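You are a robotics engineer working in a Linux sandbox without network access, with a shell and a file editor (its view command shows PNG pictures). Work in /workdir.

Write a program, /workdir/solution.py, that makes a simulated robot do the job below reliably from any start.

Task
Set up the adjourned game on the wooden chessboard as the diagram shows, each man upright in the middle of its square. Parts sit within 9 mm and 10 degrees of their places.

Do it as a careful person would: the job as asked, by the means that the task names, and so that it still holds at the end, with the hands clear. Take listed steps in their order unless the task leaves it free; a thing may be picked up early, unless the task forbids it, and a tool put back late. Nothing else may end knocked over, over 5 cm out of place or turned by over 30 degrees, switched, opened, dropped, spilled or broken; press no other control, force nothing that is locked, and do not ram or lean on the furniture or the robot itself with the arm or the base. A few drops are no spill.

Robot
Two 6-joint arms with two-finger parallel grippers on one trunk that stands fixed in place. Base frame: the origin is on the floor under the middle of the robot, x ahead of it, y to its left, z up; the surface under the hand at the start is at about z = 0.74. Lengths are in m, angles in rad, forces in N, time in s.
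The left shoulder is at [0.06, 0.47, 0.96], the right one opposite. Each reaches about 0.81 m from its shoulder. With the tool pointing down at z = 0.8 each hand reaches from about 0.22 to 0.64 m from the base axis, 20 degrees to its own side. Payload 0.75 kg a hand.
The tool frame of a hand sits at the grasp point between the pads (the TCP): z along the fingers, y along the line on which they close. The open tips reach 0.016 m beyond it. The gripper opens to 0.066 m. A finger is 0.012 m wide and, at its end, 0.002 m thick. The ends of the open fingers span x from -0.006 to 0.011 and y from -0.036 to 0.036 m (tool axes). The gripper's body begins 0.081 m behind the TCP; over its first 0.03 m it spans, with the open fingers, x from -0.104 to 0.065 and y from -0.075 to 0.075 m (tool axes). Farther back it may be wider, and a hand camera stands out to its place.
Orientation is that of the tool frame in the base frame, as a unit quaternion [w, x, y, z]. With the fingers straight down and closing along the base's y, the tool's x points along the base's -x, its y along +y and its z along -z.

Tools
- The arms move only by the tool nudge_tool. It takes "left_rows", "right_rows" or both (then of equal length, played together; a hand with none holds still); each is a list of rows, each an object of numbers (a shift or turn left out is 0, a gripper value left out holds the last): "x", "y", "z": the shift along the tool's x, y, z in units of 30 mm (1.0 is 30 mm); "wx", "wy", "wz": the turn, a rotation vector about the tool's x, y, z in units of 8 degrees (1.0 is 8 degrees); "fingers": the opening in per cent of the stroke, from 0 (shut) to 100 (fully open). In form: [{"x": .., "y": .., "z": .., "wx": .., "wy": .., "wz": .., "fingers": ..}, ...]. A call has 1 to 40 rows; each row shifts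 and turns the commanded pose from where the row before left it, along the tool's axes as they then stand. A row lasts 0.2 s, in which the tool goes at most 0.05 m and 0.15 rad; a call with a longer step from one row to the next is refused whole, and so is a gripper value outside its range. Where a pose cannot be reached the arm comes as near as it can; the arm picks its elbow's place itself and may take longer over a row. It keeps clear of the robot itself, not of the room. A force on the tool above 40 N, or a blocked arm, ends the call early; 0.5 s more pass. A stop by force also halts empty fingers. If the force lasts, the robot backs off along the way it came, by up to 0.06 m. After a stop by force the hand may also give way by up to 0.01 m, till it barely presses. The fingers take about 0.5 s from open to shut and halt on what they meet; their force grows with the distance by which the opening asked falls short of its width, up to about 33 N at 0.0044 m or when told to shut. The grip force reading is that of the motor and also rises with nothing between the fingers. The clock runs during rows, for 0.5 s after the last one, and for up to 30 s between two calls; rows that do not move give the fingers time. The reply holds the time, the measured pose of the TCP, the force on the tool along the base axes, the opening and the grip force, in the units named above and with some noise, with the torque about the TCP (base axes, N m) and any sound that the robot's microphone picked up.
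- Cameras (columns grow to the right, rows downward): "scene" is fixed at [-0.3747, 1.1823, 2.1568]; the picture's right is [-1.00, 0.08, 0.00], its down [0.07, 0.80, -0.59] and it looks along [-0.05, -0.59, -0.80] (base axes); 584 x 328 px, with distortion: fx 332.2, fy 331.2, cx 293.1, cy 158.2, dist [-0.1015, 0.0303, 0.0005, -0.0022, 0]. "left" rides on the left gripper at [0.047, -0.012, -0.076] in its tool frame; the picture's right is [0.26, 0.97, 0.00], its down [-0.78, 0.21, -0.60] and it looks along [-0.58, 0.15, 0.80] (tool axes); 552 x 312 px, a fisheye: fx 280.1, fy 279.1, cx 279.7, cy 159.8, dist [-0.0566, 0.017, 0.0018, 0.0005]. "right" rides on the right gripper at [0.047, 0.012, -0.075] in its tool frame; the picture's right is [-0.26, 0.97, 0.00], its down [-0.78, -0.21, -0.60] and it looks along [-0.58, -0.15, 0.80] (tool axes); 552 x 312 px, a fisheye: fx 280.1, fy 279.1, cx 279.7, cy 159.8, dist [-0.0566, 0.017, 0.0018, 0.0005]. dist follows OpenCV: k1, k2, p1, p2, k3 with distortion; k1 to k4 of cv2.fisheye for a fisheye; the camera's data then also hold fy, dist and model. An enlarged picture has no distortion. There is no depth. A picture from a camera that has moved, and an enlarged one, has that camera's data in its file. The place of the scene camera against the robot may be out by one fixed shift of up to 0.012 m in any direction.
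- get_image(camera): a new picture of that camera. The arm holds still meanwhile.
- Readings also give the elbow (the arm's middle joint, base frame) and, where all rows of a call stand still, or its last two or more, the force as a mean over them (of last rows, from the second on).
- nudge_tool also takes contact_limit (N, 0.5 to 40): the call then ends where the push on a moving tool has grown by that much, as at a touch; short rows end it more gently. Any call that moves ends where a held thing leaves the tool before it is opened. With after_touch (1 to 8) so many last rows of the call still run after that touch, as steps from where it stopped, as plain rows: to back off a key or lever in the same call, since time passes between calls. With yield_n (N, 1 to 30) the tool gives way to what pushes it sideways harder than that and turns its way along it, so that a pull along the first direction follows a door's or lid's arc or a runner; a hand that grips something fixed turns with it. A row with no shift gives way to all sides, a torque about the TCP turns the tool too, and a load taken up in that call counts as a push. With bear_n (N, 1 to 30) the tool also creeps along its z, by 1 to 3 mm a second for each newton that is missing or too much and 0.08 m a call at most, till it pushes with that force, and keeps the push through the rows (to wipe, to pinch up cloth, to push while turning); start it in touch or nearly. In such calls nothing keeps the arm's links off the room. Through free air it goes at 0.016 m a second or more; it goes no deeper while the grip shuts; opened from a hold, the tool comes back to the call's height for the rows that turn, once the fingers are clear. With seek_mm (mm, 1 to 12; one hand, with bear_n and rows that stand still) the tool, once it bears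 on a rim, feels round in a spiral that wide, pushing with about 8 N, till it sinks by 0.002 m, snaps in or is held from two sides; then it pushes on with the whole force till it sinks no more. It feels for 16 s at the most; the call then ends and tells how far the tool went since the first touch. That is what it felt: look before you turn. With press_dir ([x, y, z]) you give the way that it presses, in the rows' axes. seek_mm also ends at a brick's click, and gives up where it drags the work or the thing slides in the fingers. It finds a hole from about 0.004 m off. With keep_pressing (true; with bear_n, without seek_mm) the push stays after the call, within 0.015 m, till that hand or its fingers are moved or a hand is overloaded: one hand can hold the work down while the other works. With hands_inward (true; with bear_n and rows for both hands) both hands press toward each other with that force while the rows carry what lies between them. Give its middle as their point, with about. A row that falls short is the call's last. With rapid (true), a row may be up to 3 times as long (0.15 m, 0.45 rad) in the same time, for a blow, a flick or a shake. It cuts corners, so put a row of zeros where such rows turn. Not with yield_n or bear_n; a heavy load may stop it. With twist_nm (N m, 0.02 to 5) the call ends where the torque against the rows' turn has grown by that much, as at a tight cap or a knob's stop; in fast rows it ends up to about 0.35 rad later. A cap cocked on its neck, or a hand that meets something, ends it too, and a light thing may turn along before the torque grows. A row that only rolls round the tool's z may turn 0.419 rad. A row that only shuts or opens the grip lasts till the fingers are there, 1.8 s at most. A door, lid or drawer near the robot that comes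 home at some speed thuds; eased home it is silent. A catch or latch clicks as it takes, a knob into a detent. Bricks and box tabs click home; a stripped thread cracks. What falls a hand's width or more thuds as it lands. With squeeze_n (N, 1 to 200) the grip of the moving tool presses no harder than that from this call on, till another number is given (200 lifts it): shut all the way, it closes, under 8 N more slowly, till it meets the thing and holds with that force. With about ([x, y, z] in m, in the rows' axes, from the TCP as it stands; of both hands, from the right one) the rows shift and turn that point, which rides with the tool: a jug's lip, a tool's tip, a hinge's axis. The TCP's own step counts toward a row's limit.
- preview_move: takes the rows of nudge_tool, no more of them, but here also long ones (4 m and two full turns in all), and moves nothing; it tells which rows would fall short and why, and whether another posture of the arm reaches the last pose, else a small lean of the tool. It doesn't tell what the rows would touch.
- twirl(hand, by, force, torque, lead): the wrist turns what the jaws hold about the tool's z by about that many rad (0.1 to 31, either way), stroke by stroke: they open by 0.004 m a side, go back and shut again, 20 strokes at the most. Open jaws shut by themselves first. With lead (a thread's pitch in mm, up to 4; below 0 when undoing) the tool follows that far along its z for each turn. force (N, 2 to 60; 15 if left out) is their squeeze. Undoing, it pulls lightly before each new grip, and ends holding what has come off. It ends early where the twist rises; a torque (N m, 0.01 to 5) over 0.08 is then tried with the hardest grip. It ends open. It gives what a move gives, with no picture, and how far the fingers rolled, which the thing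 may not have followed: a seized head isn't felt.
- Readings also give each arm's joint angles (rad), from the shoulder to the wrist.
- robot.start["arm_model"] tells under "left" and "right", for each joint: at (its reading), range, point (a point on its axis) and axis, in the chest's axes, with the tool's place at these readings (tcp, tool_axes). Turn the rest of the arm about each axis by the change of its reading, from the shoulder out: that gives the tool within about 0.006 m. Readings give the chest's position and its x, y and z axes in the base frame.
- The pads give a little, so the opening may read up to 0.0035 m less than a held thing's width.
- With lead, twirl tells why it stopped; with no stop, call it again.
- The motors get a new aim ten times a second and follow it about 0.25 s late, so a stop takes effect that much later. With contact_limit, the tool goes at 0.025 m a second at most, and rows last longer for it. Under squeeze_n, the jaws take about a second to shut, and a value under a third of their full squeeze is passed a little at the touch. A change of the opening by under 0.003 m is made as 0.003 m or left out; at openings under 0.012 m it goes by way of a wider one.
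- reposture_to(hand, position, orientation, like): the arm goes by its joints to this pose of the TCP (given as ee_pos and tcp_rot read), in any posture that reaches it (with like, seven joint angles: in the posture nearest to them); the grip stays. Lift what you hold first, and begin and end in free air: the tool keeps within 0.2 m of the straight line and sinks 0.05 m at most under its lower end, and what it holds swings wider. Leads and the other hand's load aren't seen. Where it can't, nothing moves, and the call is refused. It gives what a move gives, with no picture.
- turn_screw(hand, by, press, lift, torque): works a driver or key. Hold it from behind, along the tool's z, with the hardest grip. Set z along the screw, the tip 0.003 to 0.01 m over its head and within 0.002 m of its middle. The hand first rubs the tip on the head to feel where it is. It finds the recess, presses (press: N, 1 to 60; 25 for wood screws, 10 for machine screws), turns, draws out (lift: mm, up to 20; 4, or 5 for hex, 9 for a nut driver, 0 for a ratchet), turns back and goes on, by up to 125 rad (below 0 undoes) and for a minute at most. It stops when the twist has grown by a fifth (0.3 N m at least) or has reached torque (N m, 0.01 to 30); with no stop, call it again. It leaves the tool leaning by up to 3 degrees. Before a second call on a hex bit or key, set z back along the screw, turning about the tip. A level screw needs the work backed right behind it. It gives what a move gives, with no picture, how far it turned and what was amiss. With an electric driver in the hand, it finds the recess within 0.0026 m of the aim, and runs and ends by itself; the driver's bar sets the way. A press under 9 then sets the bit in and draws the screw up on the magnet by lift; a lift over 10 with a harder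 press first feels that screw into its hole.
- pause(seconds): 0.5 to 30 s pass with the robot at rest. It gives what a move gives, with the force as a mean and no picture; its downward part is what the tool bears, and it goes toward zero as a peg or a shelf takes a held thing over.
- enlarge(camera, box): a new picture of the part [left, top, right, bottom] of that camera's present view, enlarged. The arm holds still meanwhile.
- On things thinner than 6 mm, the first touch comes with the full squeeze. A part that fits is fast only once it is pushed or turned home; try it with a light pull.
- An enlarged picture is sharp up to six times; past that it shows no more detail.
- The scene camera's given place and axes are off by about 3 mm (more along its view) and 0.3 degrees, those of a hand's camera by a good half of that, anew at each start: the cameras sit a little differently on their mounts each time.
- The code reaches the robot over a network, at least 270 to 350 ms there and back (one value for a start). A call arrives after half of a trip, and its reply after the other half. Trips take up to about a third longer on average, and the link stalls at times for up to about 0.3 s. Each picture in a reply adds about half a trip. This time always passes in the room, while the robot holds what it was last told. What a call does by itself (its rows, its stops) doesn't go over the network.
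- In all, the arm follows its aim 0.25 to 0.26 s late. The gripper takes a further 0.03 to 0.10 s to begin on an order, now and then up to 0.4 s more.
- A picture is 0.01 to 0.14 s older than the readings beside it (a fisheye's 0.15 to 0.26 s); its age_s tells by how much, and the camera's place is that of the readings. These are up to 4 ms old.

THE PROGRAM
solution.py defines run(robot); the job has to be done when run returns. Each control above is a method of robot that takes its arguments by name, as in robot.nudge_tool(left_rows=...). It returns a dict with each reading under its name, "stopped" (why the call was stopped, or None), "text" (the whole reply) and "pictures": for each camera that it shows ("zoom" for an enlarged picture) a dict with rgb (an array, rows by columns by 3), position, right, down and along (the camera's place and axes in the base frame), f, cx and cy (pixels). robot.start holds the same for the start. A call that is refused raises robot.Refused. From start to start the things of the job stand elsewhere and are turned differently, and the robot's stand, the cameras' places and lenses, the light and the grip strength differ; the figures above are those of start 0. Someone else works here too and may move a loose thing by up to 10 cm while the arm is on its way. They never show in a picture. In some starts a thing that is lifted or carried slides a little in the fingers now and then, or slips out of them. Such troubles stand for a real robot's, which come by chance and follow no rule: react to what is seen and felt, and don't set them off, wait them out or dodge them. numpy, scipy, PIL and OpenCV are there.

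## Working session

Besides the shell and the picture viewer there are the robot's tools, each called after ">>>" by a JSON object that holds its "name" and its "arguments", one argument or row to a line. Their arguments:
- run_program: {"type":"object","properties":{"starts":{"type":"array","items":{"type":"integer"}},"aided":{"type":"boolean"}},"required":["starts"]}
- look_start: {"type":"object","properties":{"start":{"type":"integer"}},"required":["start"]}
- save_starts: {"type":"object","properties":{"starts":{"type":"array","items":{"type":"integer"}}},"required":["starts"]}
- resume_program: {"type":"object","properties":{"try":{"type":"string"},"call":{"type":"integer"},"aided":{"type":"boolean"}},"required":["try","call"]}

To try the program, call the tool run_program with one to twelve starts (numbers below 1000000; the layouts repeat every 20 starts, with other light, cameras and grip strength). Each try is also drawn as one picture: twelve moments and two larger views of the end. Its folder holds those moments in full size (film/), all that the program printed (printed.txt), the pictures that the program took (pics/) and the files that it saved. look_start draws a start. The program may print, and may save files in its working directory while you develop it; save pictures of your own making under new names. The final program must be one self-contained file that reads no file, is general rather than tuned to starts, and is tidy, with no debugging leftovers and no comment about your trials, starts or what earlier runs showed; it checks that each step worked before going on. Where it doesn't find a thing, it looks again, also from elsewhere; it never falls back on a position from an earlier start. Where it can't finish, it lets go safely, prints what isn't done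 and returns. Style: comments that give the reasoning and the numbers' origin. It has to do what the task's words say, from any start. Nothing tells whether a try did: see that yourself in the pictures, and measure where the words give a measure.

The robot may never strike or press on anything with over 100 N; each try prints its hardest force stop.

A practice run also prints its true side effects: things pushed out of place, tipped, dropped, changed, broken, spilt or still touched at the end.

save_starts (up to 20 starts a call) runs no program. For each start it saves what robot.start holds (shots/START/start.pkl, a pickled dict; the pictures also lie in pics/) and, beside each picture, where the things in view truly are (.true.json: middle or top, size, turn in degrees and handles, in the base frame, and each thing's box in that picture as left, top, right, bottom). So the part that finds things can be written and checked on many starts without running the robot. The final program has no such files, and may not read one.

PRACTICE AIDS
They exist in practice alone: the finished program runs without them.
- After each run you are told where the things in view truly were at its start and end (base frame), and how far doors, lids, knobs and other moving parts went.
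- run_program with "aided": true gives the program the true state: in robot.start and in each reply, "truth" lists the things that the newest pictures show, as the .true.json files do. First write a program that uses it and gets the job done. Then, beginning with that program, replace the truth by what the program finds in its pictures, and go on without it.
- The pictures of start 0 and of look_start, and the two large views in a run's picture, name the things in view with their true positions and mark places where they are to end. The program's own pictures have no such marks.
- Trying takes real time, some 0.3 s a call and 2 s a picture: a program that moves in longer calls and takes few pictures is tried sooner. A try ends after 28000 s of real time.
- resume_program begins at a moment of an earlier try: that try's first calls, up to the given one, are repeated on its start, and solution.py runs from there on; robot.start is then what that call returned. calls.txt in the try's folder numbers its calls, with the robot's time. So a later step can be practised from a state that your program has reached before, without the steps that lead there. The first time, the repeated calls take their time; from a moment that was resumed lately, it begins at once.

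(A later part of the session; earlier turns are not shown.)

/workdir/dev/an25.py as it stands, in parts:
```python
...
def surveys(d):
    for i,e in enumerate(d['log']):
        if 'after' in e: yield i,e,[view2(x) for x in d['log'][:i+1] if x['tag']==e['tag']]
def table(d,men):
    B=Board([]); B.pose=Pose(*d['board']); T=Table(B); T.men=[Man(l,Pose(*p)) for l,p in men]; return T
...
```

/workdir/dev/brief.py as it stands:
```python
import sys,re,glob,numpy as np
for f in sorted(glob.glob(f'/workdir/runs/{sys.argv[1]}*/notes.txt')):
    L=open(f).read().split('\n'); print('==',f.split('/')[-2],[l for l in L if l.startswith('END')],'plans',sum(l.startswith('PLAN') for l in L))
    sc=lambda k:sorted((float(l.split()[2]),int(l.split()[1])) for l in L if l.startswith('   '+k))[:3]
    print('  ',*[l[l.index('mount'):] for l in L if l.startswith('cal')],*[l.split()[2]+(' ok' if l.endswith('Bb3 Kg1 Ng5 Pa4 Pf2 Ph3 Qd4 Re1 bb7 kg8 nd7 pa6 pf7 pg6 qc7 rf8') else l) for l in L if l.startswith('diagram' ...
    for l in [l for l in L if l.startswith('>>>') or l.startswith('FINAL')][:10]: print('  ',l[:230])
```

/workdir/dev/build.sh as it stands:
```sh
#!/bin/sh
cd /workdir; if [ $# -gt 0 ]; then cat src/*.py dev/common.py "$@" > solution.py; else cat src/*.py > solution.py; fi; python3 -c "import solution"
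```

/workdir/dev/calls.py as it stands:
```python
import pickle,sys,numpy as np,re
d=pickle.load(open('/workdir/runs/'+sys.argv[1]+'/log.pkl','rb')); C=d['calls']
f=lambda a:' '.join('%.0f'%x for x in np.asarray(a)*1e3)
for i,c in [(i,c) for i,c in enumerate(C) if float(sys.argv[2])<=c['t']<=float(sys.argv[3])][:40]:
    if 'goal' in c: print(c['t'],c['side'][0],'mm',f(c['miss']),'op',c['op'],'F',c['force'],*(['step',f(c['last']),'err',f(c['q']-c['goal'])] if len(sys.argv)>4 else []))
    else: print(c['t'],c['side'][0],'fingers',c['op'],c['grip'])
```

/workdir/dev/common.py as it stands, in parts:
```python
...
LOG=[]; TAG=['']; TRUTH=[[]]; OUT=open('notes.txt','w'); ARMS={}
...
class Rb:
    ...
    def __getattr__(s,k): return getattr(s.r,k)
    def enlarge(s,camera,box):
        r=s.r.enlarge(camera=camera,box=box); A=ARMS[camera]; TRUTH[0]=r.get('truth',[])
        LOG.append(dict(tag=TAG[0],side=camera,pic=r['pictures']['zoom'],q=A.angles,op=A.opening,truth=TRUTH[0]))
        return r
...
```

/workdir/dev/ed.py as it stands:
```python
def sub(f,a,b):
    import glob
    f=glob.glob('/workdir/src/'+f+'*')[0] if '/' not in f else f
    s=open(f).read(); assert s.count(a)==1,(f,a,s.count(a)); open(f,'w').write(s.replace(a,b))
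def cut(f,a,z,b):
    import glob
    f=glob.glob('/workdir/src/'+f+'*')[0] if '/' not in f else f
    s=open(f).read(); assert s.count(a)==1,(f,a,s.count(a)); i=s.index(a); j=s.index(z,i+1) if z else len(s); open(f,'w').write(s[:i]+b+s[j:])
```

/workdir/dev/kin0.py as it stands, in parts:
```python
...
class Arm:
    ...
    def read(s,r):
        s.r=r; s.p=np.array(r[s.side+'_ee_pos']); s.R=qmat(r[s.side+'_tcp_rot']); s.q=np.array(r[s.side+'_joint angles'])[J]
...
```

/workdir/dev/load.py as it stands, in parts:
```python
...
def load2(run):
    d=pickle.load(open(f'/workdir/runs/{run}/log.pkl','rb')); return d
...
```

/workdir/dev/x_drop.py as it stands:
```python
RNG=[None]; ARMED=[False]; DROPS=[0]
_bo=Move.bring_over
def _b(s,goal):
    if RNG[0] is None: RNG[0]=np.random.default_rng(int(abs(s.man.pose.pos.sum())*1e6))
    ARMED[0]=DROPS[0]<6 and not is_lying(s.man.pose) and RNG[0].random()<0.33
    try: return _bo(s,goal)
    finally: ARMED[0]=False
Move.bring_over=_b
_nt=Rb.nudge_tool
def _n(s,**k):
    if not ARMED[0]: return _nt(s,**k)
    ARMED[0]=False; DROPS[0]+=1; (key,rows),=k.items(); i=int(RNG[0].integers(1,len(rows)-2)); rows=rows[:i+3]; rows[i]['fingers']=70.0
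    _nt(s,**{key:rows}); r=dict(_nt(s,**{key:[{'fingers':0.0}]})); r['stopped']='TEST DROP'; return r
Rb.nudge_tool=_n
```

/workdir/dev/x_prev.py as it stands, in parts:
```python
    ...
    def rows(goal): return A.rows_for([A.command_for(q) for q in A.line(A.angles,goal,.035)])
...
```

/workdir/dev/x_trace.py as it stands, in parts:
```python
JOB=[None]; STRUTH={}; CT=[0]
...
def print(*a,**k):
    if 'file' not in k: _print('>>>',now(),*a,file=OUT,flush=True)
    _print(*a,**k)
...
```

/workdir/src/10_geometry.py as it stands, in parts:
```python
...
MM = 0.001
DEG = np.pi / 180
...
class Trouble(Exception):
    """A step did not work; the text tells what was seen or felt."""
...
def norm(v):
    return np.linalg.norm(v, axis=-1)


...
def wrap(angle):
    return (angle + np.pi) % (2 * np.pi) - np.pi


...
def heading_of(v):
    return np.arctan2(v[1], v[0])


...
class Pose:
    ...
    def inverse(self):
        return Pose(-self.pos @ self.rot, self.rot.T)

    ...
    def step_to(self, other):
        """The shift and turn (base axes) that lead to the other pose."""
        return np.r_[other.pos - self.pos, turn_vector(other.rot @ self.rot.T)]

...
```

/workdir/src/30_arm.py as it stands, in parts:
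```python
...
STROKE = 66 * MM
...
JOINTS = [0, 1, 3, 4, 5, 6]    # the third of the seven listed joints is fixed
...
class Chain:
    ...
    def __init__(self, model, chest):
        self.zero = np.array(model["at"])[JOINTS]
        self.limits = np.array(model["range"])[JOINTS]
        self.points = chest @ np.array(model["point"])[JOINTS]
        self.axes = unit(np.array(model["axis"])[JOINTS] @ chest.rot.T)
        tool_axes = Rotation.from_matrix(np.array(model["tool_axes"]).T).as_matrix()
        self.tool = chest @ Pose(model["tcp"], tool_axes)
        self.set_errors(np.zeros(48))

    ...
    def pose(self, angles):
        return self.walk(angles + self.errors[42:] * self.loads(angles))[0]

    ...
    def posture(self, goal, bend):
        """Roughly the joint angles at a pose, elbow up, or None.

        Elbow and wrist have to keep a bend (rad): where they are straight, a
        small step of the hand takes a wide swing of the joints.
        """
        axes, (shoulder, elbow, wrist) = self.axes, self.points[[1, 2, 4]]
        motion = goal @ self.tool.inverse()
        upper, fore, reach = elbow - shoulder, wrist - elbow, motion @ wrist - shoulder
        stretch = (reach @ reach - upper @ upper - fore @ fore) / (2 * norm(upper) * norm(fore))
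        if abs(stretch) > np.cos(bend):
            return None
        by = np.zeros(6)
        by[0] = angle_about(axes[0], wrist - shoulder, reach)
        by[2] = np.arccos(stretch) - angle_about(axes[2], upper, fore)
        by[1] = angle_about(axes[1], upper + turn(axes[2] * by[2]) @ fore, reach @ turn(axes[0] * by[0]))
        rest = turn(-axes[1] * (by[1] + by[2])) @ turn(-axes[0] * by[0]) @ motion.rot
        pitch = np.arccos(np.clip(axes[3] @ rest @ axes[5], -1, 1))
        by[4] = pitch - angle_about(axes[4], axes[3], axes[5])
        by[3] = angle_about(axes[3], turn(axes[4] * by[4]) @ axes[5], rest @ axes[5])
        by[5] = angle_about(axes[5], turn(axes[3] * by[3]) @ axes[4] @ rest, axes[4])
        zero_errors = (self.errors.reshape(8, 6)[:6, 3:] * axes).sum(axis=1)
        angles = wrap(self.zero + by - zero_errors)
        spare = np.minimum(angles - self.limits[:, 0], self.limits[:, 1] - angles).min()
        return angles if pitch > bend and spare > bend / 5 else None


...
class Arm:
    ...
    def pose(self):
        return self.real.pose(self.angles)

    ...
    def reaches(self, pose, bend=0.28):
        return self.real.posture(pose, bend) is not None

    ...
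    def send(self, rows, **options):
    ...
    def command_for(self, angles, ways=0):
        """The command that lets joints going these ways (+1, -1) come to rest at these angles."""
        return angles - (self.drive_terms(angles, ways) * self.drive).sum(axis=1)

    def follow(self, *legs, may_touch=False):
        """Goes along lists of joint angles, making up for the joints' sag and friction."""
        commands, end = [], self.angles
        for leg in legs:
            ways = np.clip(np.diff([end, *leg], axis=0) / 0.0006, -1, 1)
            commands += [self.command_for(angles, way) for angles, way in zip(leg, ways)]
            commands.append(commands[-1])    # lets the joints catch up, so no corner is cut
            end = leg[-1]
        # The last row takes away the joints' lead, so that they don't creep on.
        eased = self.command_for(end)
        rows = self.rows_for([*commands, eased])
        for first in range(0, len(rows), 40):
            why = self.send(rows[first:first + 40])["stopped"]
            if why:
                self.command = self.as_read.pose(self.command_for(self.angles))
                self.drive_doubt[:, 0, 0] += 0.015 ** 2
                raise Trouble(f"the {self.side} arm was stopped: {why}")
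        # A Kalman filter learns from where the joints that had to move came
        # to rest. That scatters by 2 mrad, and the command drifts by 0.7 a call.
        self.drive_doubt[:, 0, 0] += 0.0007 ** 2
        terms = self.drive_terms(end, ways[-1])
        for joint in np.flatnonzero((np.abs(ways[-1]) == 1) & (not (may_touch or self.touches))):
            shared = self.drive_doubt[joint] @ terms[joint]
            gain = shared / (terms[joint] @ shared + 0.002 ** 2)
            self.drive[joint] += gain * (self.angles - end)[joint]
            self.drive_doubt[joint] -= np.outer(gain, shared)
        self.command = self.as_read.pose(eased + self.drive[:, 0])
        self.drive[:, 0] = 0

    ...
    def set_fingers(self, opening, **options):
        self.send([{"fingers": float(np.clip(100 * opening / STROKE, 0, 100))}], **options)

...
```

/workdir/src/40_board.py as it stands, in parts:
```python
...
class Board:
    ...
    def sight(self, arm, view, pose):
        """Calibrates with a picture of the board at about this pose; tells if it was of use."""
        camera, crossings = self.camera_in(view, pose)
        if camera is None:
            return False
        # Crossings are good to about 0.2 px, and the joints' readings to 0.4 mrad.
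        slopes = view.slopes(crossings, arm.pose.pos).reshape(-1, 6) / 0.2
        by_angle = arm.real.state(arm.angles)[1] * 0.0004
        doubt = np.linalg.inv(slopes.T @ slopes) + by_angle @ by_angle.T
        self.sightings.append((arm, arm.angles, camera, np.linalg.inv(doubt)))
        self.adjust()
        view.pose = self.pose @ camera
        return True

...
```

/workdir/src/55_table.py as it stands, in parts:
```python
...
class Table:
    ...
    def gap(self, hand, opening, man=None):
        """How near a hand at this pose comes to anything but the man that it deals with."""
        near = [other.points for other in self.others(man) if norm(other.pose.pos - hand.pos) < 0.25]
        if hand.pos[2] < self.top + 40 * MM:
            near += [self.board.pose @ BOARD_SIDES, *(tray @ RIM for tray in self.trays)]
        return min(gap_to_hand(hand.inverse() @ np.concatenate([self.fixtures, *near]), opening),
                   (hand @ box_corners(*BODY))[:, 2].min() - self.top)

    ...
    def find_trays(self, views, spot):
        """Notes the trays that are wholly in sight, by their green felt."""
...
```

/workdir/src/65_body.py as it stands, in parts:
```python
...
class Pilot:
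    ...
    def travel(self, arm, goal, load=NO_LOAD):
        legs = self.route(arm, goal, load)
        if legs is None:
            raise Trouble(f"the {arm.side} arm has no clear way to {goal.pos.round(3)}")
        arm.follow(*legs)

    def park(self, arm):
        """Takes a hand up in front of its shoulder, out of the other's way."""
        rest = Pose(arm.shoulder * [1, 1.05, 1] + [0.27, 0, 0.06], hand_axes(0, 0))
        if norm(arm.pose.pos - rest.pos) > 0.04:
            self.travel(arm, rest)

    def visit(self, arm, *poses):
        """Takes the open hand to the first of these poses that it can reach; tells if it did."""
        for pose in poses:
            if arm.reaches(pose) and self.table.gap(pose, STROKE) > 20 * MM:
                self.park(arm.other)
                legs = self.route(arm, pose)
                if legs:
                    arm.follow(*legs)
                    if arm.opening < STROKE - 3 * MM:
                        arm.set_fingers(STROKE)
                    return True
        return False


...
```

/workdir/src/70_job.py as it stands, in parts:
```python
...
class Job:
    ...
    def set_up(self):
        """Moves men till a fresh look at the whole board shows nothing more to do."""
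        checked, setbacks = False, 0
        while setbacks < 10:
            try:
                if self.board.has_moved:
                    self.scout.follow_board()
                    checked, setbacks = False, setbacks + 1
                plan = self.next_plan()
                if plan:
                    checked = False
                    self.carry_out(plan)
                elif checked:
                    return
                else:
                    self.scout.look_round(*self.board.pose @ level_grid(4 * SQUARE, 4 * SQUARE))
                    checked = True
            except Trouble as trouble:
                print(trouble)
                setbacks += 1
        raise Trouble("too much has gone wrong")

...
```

```bash
cd /workdir && python3 - <<'E'
exec(open('/workdir/dev/ed.py').read())
sub('30','''        motion = goal @ self.tool.inverse()
''','''        motion = self.flaws[0].inverse() @ goal @ self.tool.inverse()
''')
sub('30','''        zero_errors = (self.errors.reshape(8, 6)[:6, 3:] * axes).sum(axis=1)
        angles = wrap(self.zero + by - zero_errors)
''','''        by[1:] -= (self.errors.reshape(8, 6)[1:6, 3:] * axes[1:]).sum(axis=1)
        angles = wrap(self.zero + by)
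''')
sub('30','''[JOINTS]
        self.points''','''[JOINTS]
        self.limits[2, 1] = 2.62    # with the elbow folded farther, the arm meets itself
        self.points''')
cut('30','''        for first in range(0, len(rows), 40):''','''        # A Kalman''','''        for first in range(0, len(rows), 40):
            why = self.send(rows[first:first + 40])["stopped"]
            if why:
                break
        # Sag and friction leave a centimetre or two degrees at most.
        if why or norm(self.pose.step_to(self.real.pose(end)) / np.repeat([25 * MM, 5 * DEG], 3)) > 1:
            self.command = self.as_read.pose(self.command_for(self.angles))    # the robot resets it too
            self.drive_doubt[:, 0, 0] += 0.015 ** 2
            raise Trouble(f"the {self.side} arm didn't get there ({why or 'it fell short'})")
''')
sub('30','''            gain = shared / (terms[joint] @ shared + 0.002 ** 2)
            self.drive[joint] += gain * (self.angles - end)[joint]
''','''            gain = shared / (terms[joint] @ shared + 0.002 ** 2)
            self.drive[joint] += gain * np.clip((self.angles - end)[joint], -0.04, 0.04)
''')
cut('65','''            if arm.reaches(pose) and''','''        return False''','''            if arm.reaches(pose, bend=0.45) and self.table.gap(pose, STROKE) > 20 * MM:
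                self.park(arm.other)
                try:
                    self.travel(arm, pose)
                except Trouble as trouble:
                    print(f"{trouble}; looking from elsewhere")
                    continue
                if arm.opening < STROKE - 3 * MM:
                    arm.set_fingers(STROKE)
                return True
''')
sub('70','''        while setbacks < 10:''','''        while setbacks + len(self.failed) < 25:''')
sub('/workdir/dev/common.py','''    def enlarge(s,camera,box):
''','''    def enlarge(s,camera,box):
        if time.time()-T0>CAP: raise KeyboardInterrupt
''')
sub('/workdir/dev/common.py','LOG=[];','T0=time.time(); CAP=3000; LOG=[];')
sub('/workdir/dev/x_trace.py','''    finally:
        J=JOB[0]''','''    except KeyboardInterrupt: print('TEST CUT OFF')
    finally:
        J=JOB[0]''')
E
python3 dev/sim_plan.py 014_start10 0 0; grep -h END runs/015*/notes.txt; dev/build.sh dev/x_trace.py dev/x_drop.py
```

```text
black queen  right 5.5 [ 2.5  1.5] tilt 0 lean 44 44 twist 36 5 cpu 1 pitch 0.48 
black knight  right 4.8 [ 2.5  0.5] tilt 0 lean 40 40 twist 76 8 cpu 1 pitch 0.49 
black bishop  right 6.9 [-3.0 -1.5] tilt 0 lean -0 -0 twist -1 1 cpu 9 pitch 0.51 
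black pawn  right 5.0 [-3.0  0.0] tilt 0 lean -0 -0 twist -2 -4 cpu 9 pitch 0.75 
carries 22
END 2763.1 real 4702 cpu 1882 372 pics 530 calls
END 13019.1 real 18717 cpu 7585 1433 pics 2136 calls
END 4871.8 real 7303 cpu 2959 407 pics 954 calls
END 2541.4 real 3324 cpu 645 392 pics 799 calls
```

>>> {"name": "run_program", "arguments": {
  "starts": [11,12,16,17],
  "aided": true
}}

```text
start 11: the program ran to its end; ended at 1465 s after 625 calls; force stops 0; side effects: none; picture: runs/018_start11/film.png
truly, at the start (base frame, m): wooden chessboard middle [0.451, -0.005, 0.746], turned -91.0 degrees; white wooden king middle [0.38, 0.273, 0.778], turned -114.0 degrees; white wooden queen middle [0.435, 0.324, 0.774], turned 108.0 degrees; white wooden rook middle [0.378, 0.325, 0.765], turned -81.0 degrees; white wooden bishop middle [0.496, 0.313, 0.77], turned -149.0 degrees; white wooden knight middle [0.488, 0.263, 0.767], turned 32.0 degrees; white wooden pawn middle [0.434, 0.266, 0.762], turned 110.0 degrees; white wooden pawn middle [0.544, 0.256, 0.762], turned -146.0 degrees; white wooden pawn middle [0.546, 0.307, 0.762], turned -163.0 degrees; black wooden king middle [0.406, -0.292, 0.778], turned -176.0 degrees; black wooden queen middle [0.515, -0.293, 0.774], turned 15.0 degrees; black wooden rook middle [0.573, -0.24, 0.765], turned -127.0 degrees; black wooden bishop middle [0.463, -0.24, 0.77], turned -133.0 degrees; black wooden knight middle [0.513, -0.243, 0.767], turned 88.0 degrees; black wooden pawn middle [0.458, -0.297, 0.762], turned -90.0 degrees; black wooden pawn middle [0.569, -0.294, 0.762], turned -152.0 degrees
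truly, at the end (base frame, m): wooden chessboard middle [0.451, -0.005, 0.746], turned -91.0 degrees; white wooden king middle [0.316, -0.097, 0.786], turned -99.0 degrees; white wooden queen middle [0.433, 0.014, 0.782], turned 77.0 degrees; white wooden rook middle [0.317, -0.021, 0.773], turned -96.0 degrees; white wooden bishop middle [0.397, 0.091, 0.778], turned -179.0 degrees; white wooden knight middle [0.468, -0.099, 0.775], turned 0.0 degrees; white wooden pawn middle [0.39, -0.136, 0.77], turned 139.0 degrees; white wooden pawn middle [0.356, -0.062, 0.77], turned -176.0 degrees; white wooden pawn middle [0.435, 0.129, 0.77], turned 167.0 degrees; black wooden king middle [0.582, -0.103, 0.786], turned -102.0 degrees; black wooden queen middle [0.546, 0.051, 0.782], turned 76.0 degrees; black wooden rook middle [0.582, -0.066, 0.773], turned -127.0 degrees; black wooden bishop middle [0.547, 0.088, 0.778], turned 171.0 degrees; black wooden knight middle [0.547, 0.012, 0.775], turned 61.0 degrees; black wooden pawn middle [0.507, -0.101, 0.77], turned -75.0 degrees; black wooden pawn middle [0.51, 0.125, 0.77], turned -100.0 degrees
the right arm didn't get there (TEST DROP); looking again
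the right arm didn't get there (TEST DROP); looking again
the left arm didn't get there (TEST DROP); looking again
the right arm didn't get there (TEST DROP); looking again
the right arm didn't get there (TEST DROP); looking again
the left arm didn't get there (TEST DROP); looking again

start 12: the program ran to its end; ended at 1326 s after 576 calls; force stops 0; side effects: none; picture: runs/018_start12/film.png
truly, at the start (base frame, m): wooden chessboard middle [0.437, -0.057, 0.746], turned -87.0 degrees; white wooden king middle [0.355, 0.182, 0.778], turned -102.0 degrees; white wooden queen middle [0.399, 0.244, 0.774], turned 119.0 degrees; white wooden rook middle [0.343, 0.233, 0.765], turned -69.0 degrees; white wooden bishop middle [0.461, 0.245, 0.77], turned -138.0 degrees; white wooden knight middle [0.463, 0.194, 0.767], turned 43.0 degrees; white wooden pawn middle [0.41, 0.187, 0.762], turned 121.0 degrees; white wooden pawn middle [0.519, 0.198, 0.762], turned -134.0 degrees; white wooden pawn middle [0.511, 0.249, 0.762], turned -152.0 degrees; black wooden king middle [0.379, -0.388, 0.778], turned -175.0 degrees; black wooden queen middle [0.488, -0.386, 0.774], turned 16.0 degrees; black wooden rook middle [0.545, -0.332, 0.765], turned -126.0 degrees; black wooden bishop middle [0.435, -0.334, 0.77], turned -132.0 degrees; black wooden knight middle [0.485, -0.337, 0.767], turned 89.0 degrees; black wooden pawn middle [0.431, -0.392, 0.762], turned -89.0 degrees; black wooden pawn middle [0.542, -0.386, 0.762], turned -151.0 degrees
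truly, at the end (base frame, m): wooden chessboard middle [0.437, -0.057, 0.746], turned -87.0 degrees; white wooden king middle [0.309, -0.158, 0.786], turned -178.0 degrees; white wooden queen middle [0.419, -0.041, 0.782], turned 60.0 degrees; white wooden rook middle [0.308, -0.084, 0.773], turned -57.0 degrees; white wooden bishop middle [0.376, 0.035, 0.778], turned -167.0 degrees; white wooden knight middle [0.462, -0.151, 0.775], turned 16.0 degrees; white wooden pawn middle [0.386, -0.194, 0.77], turned 91.0 degrees; white wooden pawn middle [0.347, -0.119, 0.77], turned -179.0 degrees; white wooden pawn middle [0.412, 0.074, 0.77], turned -167.0 degrees; black wooden king middle [0.574, -0.145, 0.786], turned -174.0 degrees; black wooden queen middle [0.528, 0.003, 0.782], turned 91.0 degrees; black wooden bishop middle [0.528, 0.043, 0.778], turned -101.0 degrees; black wooden knight middle [0.529, -0.036, 0.775], turned 61.0 degrees; black wooden pawn middle [0.497, -0.148, 0.77], turned -58.0 degrees; black wooden pawn middle [0.487, 0.078, 0.77], turned 153.0 degrees; black chessmen tray middle [0.46, -0.362, 0.747], turned -89.0 degrees
the right arm didn't get there (TEST DROP); looking again
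the right arm didn't get there (TEST DROP); looking again
the left arm didn't get there (TEST DROP); looking again
the right arm didn't get there (TEST DROP); looking again
the left arm didn't get there (TEST DROP); looking again
the left arm didn't get there (TEST DROP); looking again

start 16: the program ran to its end; ended at 1640 s after 613 calls; force stops 0; side effects: none; picture: runs/018_start16/film.png
truly, at the start (base frame, m): wooden chessboard middle [0.39, -0.021, 0.746], turned -89.0 degrees; white wooden king middle [0.316, 0.25, 0.778], turned -109.0 degrees; white wooden queen middle [0.367, 0.306, 0.774], turned 112.0 degrees; white wooden rook middle [0.31, 0.302, 0.765], turned -76.0 degrees; white wooden bishop middle [0.429, 0.299, 0.77], turned -145.0 degrees; white wooden knight middle [0.425, 0.249, 0.767], turned 36.0 degrees; white wooden pawn middle [0.371, 0.248, 0.762], turned 114.0 degrees; white wooden pawn middle [0.481, 0.246, 0.762], turned -141.0 degrees; white wooden pawn middle [0.479, 0.297, 0.762], turned -159.0 degrees; black wooden king middle [0.304, -0.332, 0.778], turned -175.0 degrees; black wooden queen middle [0.413, -0.329, 0.774], turned 16.0 degrees; black wooden rook middle [0.47, -0.275, 0.765], turned -125.0 degrees; black wooden bishop middle [0.36, -0.278, 0.77], turned -132.0 degrees; black wooden knight middle [0.41, -0.28, 0.767], turned 89.0 degrees; black wooden pawn middle [0.356, -0.335, 0.762], turned -88.0 degrees; black wooden pawn middle [0.467, -0.329, 0.762], turned -150.0 degrees
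truly, at the end (base frame, m): wooden chessboard middle [0.39, -0.021, 0.746], turned -89.0 degrees; white wooden king middle [0.259, -0.118, 0.786], turned -95.0 degrees; white wooden queen middle [0.37, -0.001, 0.782], turned 80.0 degrees; white wooden rook middle [0.259, -0.042, 0.773], turned -55.0 degrees; white wooden bishop middle [0.333, 0.073, 0.778], turned -174.0 degrees; white wooden knight middle [0.412, -0.116, 0.775], turned -45.0 degrees; white wooden pawn middle [0.336, -0.155, 0.77], turned -17.0 degrees; white wooden pawn middle [0.297, -0.08, 0.77], turned 175.0 degrees; white wooden pawn middle [0.37, 0.112, 0.77], turned -174.0 degrees; black wooden king middle [0.525, -0.114, 0.786], turned 170.0 degrees; black wooden queen middle [0.486, 0.039, 0.782], turned 121.0 degrees; black wooden rook middle [0.522, -0.077, 0.773], turned -20.0 degrees; black wooden bishop middle [0.482, 0.076, 0.778], turned -117.0 degrees; black wooden knight middle [0.486, -0.001, 0.775], turned 75.0 degrees; black wooden pawn middle [0.444, 0.114, 0.77], turned -42.0 degrees; black wooden pawn middle [0.486, -0.078, 0.77], turned -165.0 degrees
the black rook is not seen at [ 0.473 -0.273  0.746]; looking again
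the right arm didn't get there (TEST DROP); looking again
the right arm didn't get there (stopped in row 6 (right hand): the held thing left the tool; the commanded pose is now the measured one); looking again
the right arm didn't get there (TEST DROP); looking again
the left arm didn't get there (TEST DROP); looking again
the right arm didn't get there (TEST DROP); looking again
the left arm didn't get there (TEST DROP); looking again
the left arm didn't get there (TEST DROP); looking again

start 17: the program ran to its end; ended at 1240 s after 558 calls; force stops 0; side effects: none; picture: runs/018_start17/film.png
truly, at the start (base frame, m): wooden chessboard middle [0.428, -0.006, 0.746], turned -86.0 degrees; white wooden king middle [0.341, 0.247, 0.778], turned -107.0 degrees; white wooden queen middle [0.389, 0.305, 0.774], turned 115.0 degrees; white wooden rook middle [0.333, 0.298, 0.765], turned -73.0 degrees; white wooden bishop middle [0.451, 0.301, 0.77], turned -142.0 degrees; white wooden knight middle [0.45, 0.251, 0.767], turned 39.0 degrees; white wooden pawn middle [0.396, 0.247, 0.762], turned 117.0 degrees; white wooden pawn middle [0.506, 0.251, 0.762], turned -138.0 degrees; white wooden pawn middle [0.502, 0.302, 0.762], turned -156.0 degrees; black wooden king middle [0.345, -0.318, 0.778], turned -175.0 degrees; black wooden queen middle [0.454, -0.315, 0.774], turned 16.0 degrees; black wooden rook middle [0.511, -0.26, 0.765], turned -125.0 degrees; black wooden bishop middle [0.401, -0.263, 0.77], turned -132.0 degrees; black wooden knight middle [0.45, -0.266, 0.767], turned 89.0 degrees; black wooden pawn middle [0.397, -0.321, 0.762], turned -88.0 degrees; black wooden pawn middle [0.508, -0.314, 0.762], turned -150.0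 degrees
truly, at the end (base frame, m): wooden chessboard middle [0.428, -0.006, 0.746], turned -86.0 degrees; white wooden king middle [0.303, -0.109, 0.786], turned -91.0 degrees; white wooden queen middle [0.407, 0.013, 0.782], turned 39.0 degrees; white wooden rook middle [0.297, -0.032, 0.773], turned -88.0 degrees; white wooden bishop middle [0.366, 0.087, 0.778], turned -155.0 degrees; white wooden knight middle [0.455, -0.099, 0.775], turned -45.0 degrees; white wooden pawn middle [0.381, -0.144, 0.77], turned 117.0 degrees; white wooden pawn middle [0.337, -0.069, 0.77], turned -168.0 degrees; white wooden pawn middle [0.401, 0.126, 0.77], turned -173.0 degrees; black wooden king middle [0.566, -0.092, 0.786], turned -84.0 degrees; black wooden queen middle [0.519, 0.058, 0.782], turned 91.0 degrees; black wooden rook middle [0.563, -0.055, 0.773], turned -124.0 degrees; black wooden bishop middle [0.516, 0.097, 0.778], turned -136.0 degrees; black wooden knight middle [0.518, 0.018, 0.775], turned -150.0 degrees; black wooden pawn middle [0.475, 0.129, 0.77], turned -42.0 degrees; black wooden pawn middle [0.524, -0.056, 0.77], turned -120.0 degrees
the right arm didn't get there (TEST DROP); looking again
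the right arm didn't get there (TEST DROP); looking again
the right arm didn't get there (TEST DROP); looking again
the right arm didn't get there (TEST DROP); looking again
the left arm didn't get there (TEST DROP); looking again
the right arm didn't get there (TEST DROP); looking again
Not done: taking the hand away, as the left arm didn't get there (it fell short)
```

```bash
cd /workdir; python3 dev/brief.py 018 | grep -v '>>>' | cut -c1-260; grep -h 'PLAN.*lying' runs/018*/notes.txt | cut -c1-130; python3 dev/calls.py 018_start17 1150 1300 1 | tail -14; cat > dev/an33.py <<'E'
exec(open('dev/an25.py').read())
for run in sys.argv[1:]:
  d=load2(run); T=table(d,[]); W=None
  for i,e,V in surveys(d):
    T.trays=[]; T.find_trays(V,e['spot'])
    if T.trays: print(e['t'],[(t.pos[:2]*1e3,round(heading_of(t.rot[:,0])/DEG)) for t in T.trays])
  print(d['board'][0]*1e3,[(c['t'],c['tag'],c['force'][2]) for c in d['calls'] if c['force'][2]>4])
E
python3 dev/an33.py 018_start12
```

```text
== 018_start11 ['END 1464.3 real 1960 cpu 410 192 pics 433 calls'] plans 28
   mount [ -3.3 0.9 2.9 ] 8 mount [ -0.7 2.2 0.8 ] 8 4 ok locate [(0.41, 52), (0.44, 125), (0.45, 51)] inhand [(0.39, 48), (0.4, 49), (0.41, 54)] survey ['0.67', '0.53', '0.56', '0.50', '0.59', '0.62', '0.67', '0.55', '0.52', '0.56', '0.50', '0.50']
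   FINAL Pa4:0.2 pa6:1.8 Bb3:0.5 bb7:2.0 qc7:1.9 Qd4:0.4 nd7:0.8 Re1:1.0 Pf2:2.3 pf7:1.4 rf8:1.0 Kg1:0.7 Ng5:1.1 pg6:0.4 kg8:0.7 Ph3:1.3
== 018_start12 ['END 1325.4 real 1643 cpu 292 182 pics 394 calls'] plans 26
   mount [ -0.4 -0.5 0.1 ] 8 mount [ -1.0 0.2 1.1 ] 8 4 ok locate [(0.47, 66), (0.47, 125), (0.48, 131)] inhand [(0.46, 159), (0.47, 74), (0.49, 158)] survey ['0.64', '0.57', '0.67', '0.72', '0.67', '0.61', '0.70', '0.62', '0.54', '0.55', '0.51', '0.57']
   FINAL Pa4:1.7 pa6:0.7 Bb3:0.6 bb7:0.6 qc7:3.0 Qd4:2.4 nd7:3.7 Re1:2.0 Pf2:1.1 pf7:1.3 rf8:2.1 Kg1:0.9 Ng5:0.2 pg6:2.5 kg8:1.2 Ph3:1.6
== 018_start16 ['END 1640.0 real 2279 cpu 542 199 pics 414 calls'] plans 29
   mount [ -2.1 1.6 -0.9 ] 8 mount [ 0.0 -1.6 -1.1 ] 8 4 ok locate [(0.15, 35), (0.31, 139), (0.42, 137)] inhand [(0.27, 140), (0.35, 141), (0.48, 170)] survey ['0.67', '0.51', '0.59', '0.59', '0.46', '0.64', '0.66', '0.46', '0.63', '0.65', '0.60', '0.41']
   FINAL Pa4:0.7 pa6:1.9 Bb3:0.7 bb7:1.7 qc7:2.5 Qd4:1.1 nd7:1.1 Re1:1.7 Pf2:1.0 pf7:1.3 rf8:2.0 Kg1:1.0 Ng5:1.3 pg6:0.4 kg8:0.2 Ph3:1.2
== 018_start17 ['END 1239.4 real 1573 cpu 294 167 pics 391 calls'] plans 23
   mount [ 1.5 -0.4 -1.5 ] 8 mount [ 0.3 0.9 -2.1 ] 8 4 ok locate [(0.47, 122), (0.55, 125), (0.56, 30)] inhand [(0.5, 124), (0.52, 44), (0.53, 49)] survey ['0.69', '0.56', '0.62', '0.61', '0.65', '0.70', '0.57', '0.66', '0.56', '0.54', '0.53', '0.57']
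   FINAL Pa4:1.4 pa6:2.0 Bb3:1.8 bb7:1.4 qc7:0.2 Qd4:1.2 nd7:3.7 Re1:1.7 Pf2:0.3 pf7:2.6 rf8:1.5 Kg1:1.1 Ng5:1.2 pg6:1.5 kg8:0.9 Ph3:1.6
PLAN 270.7 black queen right lying effort 11.0 [ 505.9 -238.7 757.3 ] to [ -0.9 2.0 ] tilt 96 lean 10 8 twist 42 -18 cpu 36
PLAN 335.9 black queen left lying effort 6.7 [ 415.9 64.7 764.1 ] to [ 2.5 1.5 ] tilt 0 lean -40 56 twist -84 -34 cpu 58
PLAN 1061.5 white pawn left lying effort 20.7 [ 332.1 208.0 763.1 ] to [ -1.9 -2.8 ] tilt 100 lean 30 38 twist 136 35 cpu 24
PLAN 1129.5 white pawn right lying effort 7.9 [ 323.1 -122.7 764.8 ] to [ -1.5 -3.5 ] tilt 0 lean -40 60 twist -73 42 cpu 50
PLAN 1407.3 white rook left lying effort 21.1 [ 300.3 238.1 758.5 ] to [ -2.9 1.0 ] tilt 95 lean 10 10 twist -37 -20 cpu 8
PLAN 1443.8 white rook left lying effort 10.7 [ 281.7 17.3 766.3 ] to [ -3.0 3.0 ] tilt 1 lean 56 -40 twist -19 -29 cpu 6
1155.3 r mm 2 0 0 op 0.066 F [3.1, 3.0, 0.0] step -30 -29 48 30 -34 -113 err -3 0 -1 1 -7 3
1158.9 r mm -1 0 0 op 0.066 F [1.5, 1.7, -0.4] step -19 1 -2 10 1 -119 err 1 1 -1 2 3 -0
1162.7 r mm 1 0 1 op 0.066 F [0.0, -0.7, 0.0] step -25 44 -75 30 34 -114 err -1 10 -21 3 12 5
1168.8 r mm -0 1 -5 op 0.066 F [1.0, -0.9, -0.5] step -61 -87 53 -25 -12 112 err -0 4 12 7 -13 -1
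1175.1 l mm -1 -0 1 op 0.0279 F [1.0, -1.3, -0.2] step 34 66 -81 4 -12 -111 err 1 -0 -2 -0 4 7
1176.7 l fingers 0.066 0.0
1180.2 l mm -0 2 -3 op 0.066 F [1.5, -1.3, -0.1] step 12 -24 37 -4 -24 108 err 0 -0 10 -4 -9 1
1184.0 l mm 2 4 -1 op 0.066 F [-0.5, 2.0, -0.6] step 21 1 -3 -10 1 114 err -5 -3 8 -10 0 -3
1187.5 l mm 3 4 3 op 0.066 F [-1.6, 3.8, -1.1] step 10 26 -44 -3 22 109 err -6 -8 6 -9 3 -5
1194.5 l mm 1 -5 -1 op 0.066 F [6.8, -3.4, 1.3] step -19 24 -45 7 11 -117 err 1 31 -55 13 29 15
1197.8 l mm -3 -1 -0 op 0.066 F [0.1, -1.8, -0.7] step 12 -38 66 -7 -44 117 err 1 -7 14 11 -7 -3
1201.6 l mm 0 1 1 op 0.066 F [0.9, -1.1, 0.3] step 17 2 -3 -10 0 108 err -2 -3 1 -0 1 -3
1205.0 l mm 5 -2 7 op 0.066 F [1.7, -1.4, 0.2] step 10 45 -83 -5 40 119 err -2 21 -60 -7 34 -5
1239.4 l mm -6 -10 -21 op 0.066 F [2.5, -0.3, -0.4] step -127 -50 20 7 -10 -113 err 9 7 65 36 -47 4
107.8 [(array([ 442.5,  206.5]), 6)]
128.5 [(array([ 460.5, -373.4]), 180)]
430.0 [(array([ 461.4, -372.8]), 0)]
559.5 [(array([ 460.7, -373.4]), 180)]
645.8 [(array([ 442.0,  206.3]), 6)]
1011.3 [(array([ 442.2,  207.0]), 6)]
1274.2 [(array([ 442.3,  202.6]), 6)]
[443.5 -67.4 753.2] []
```

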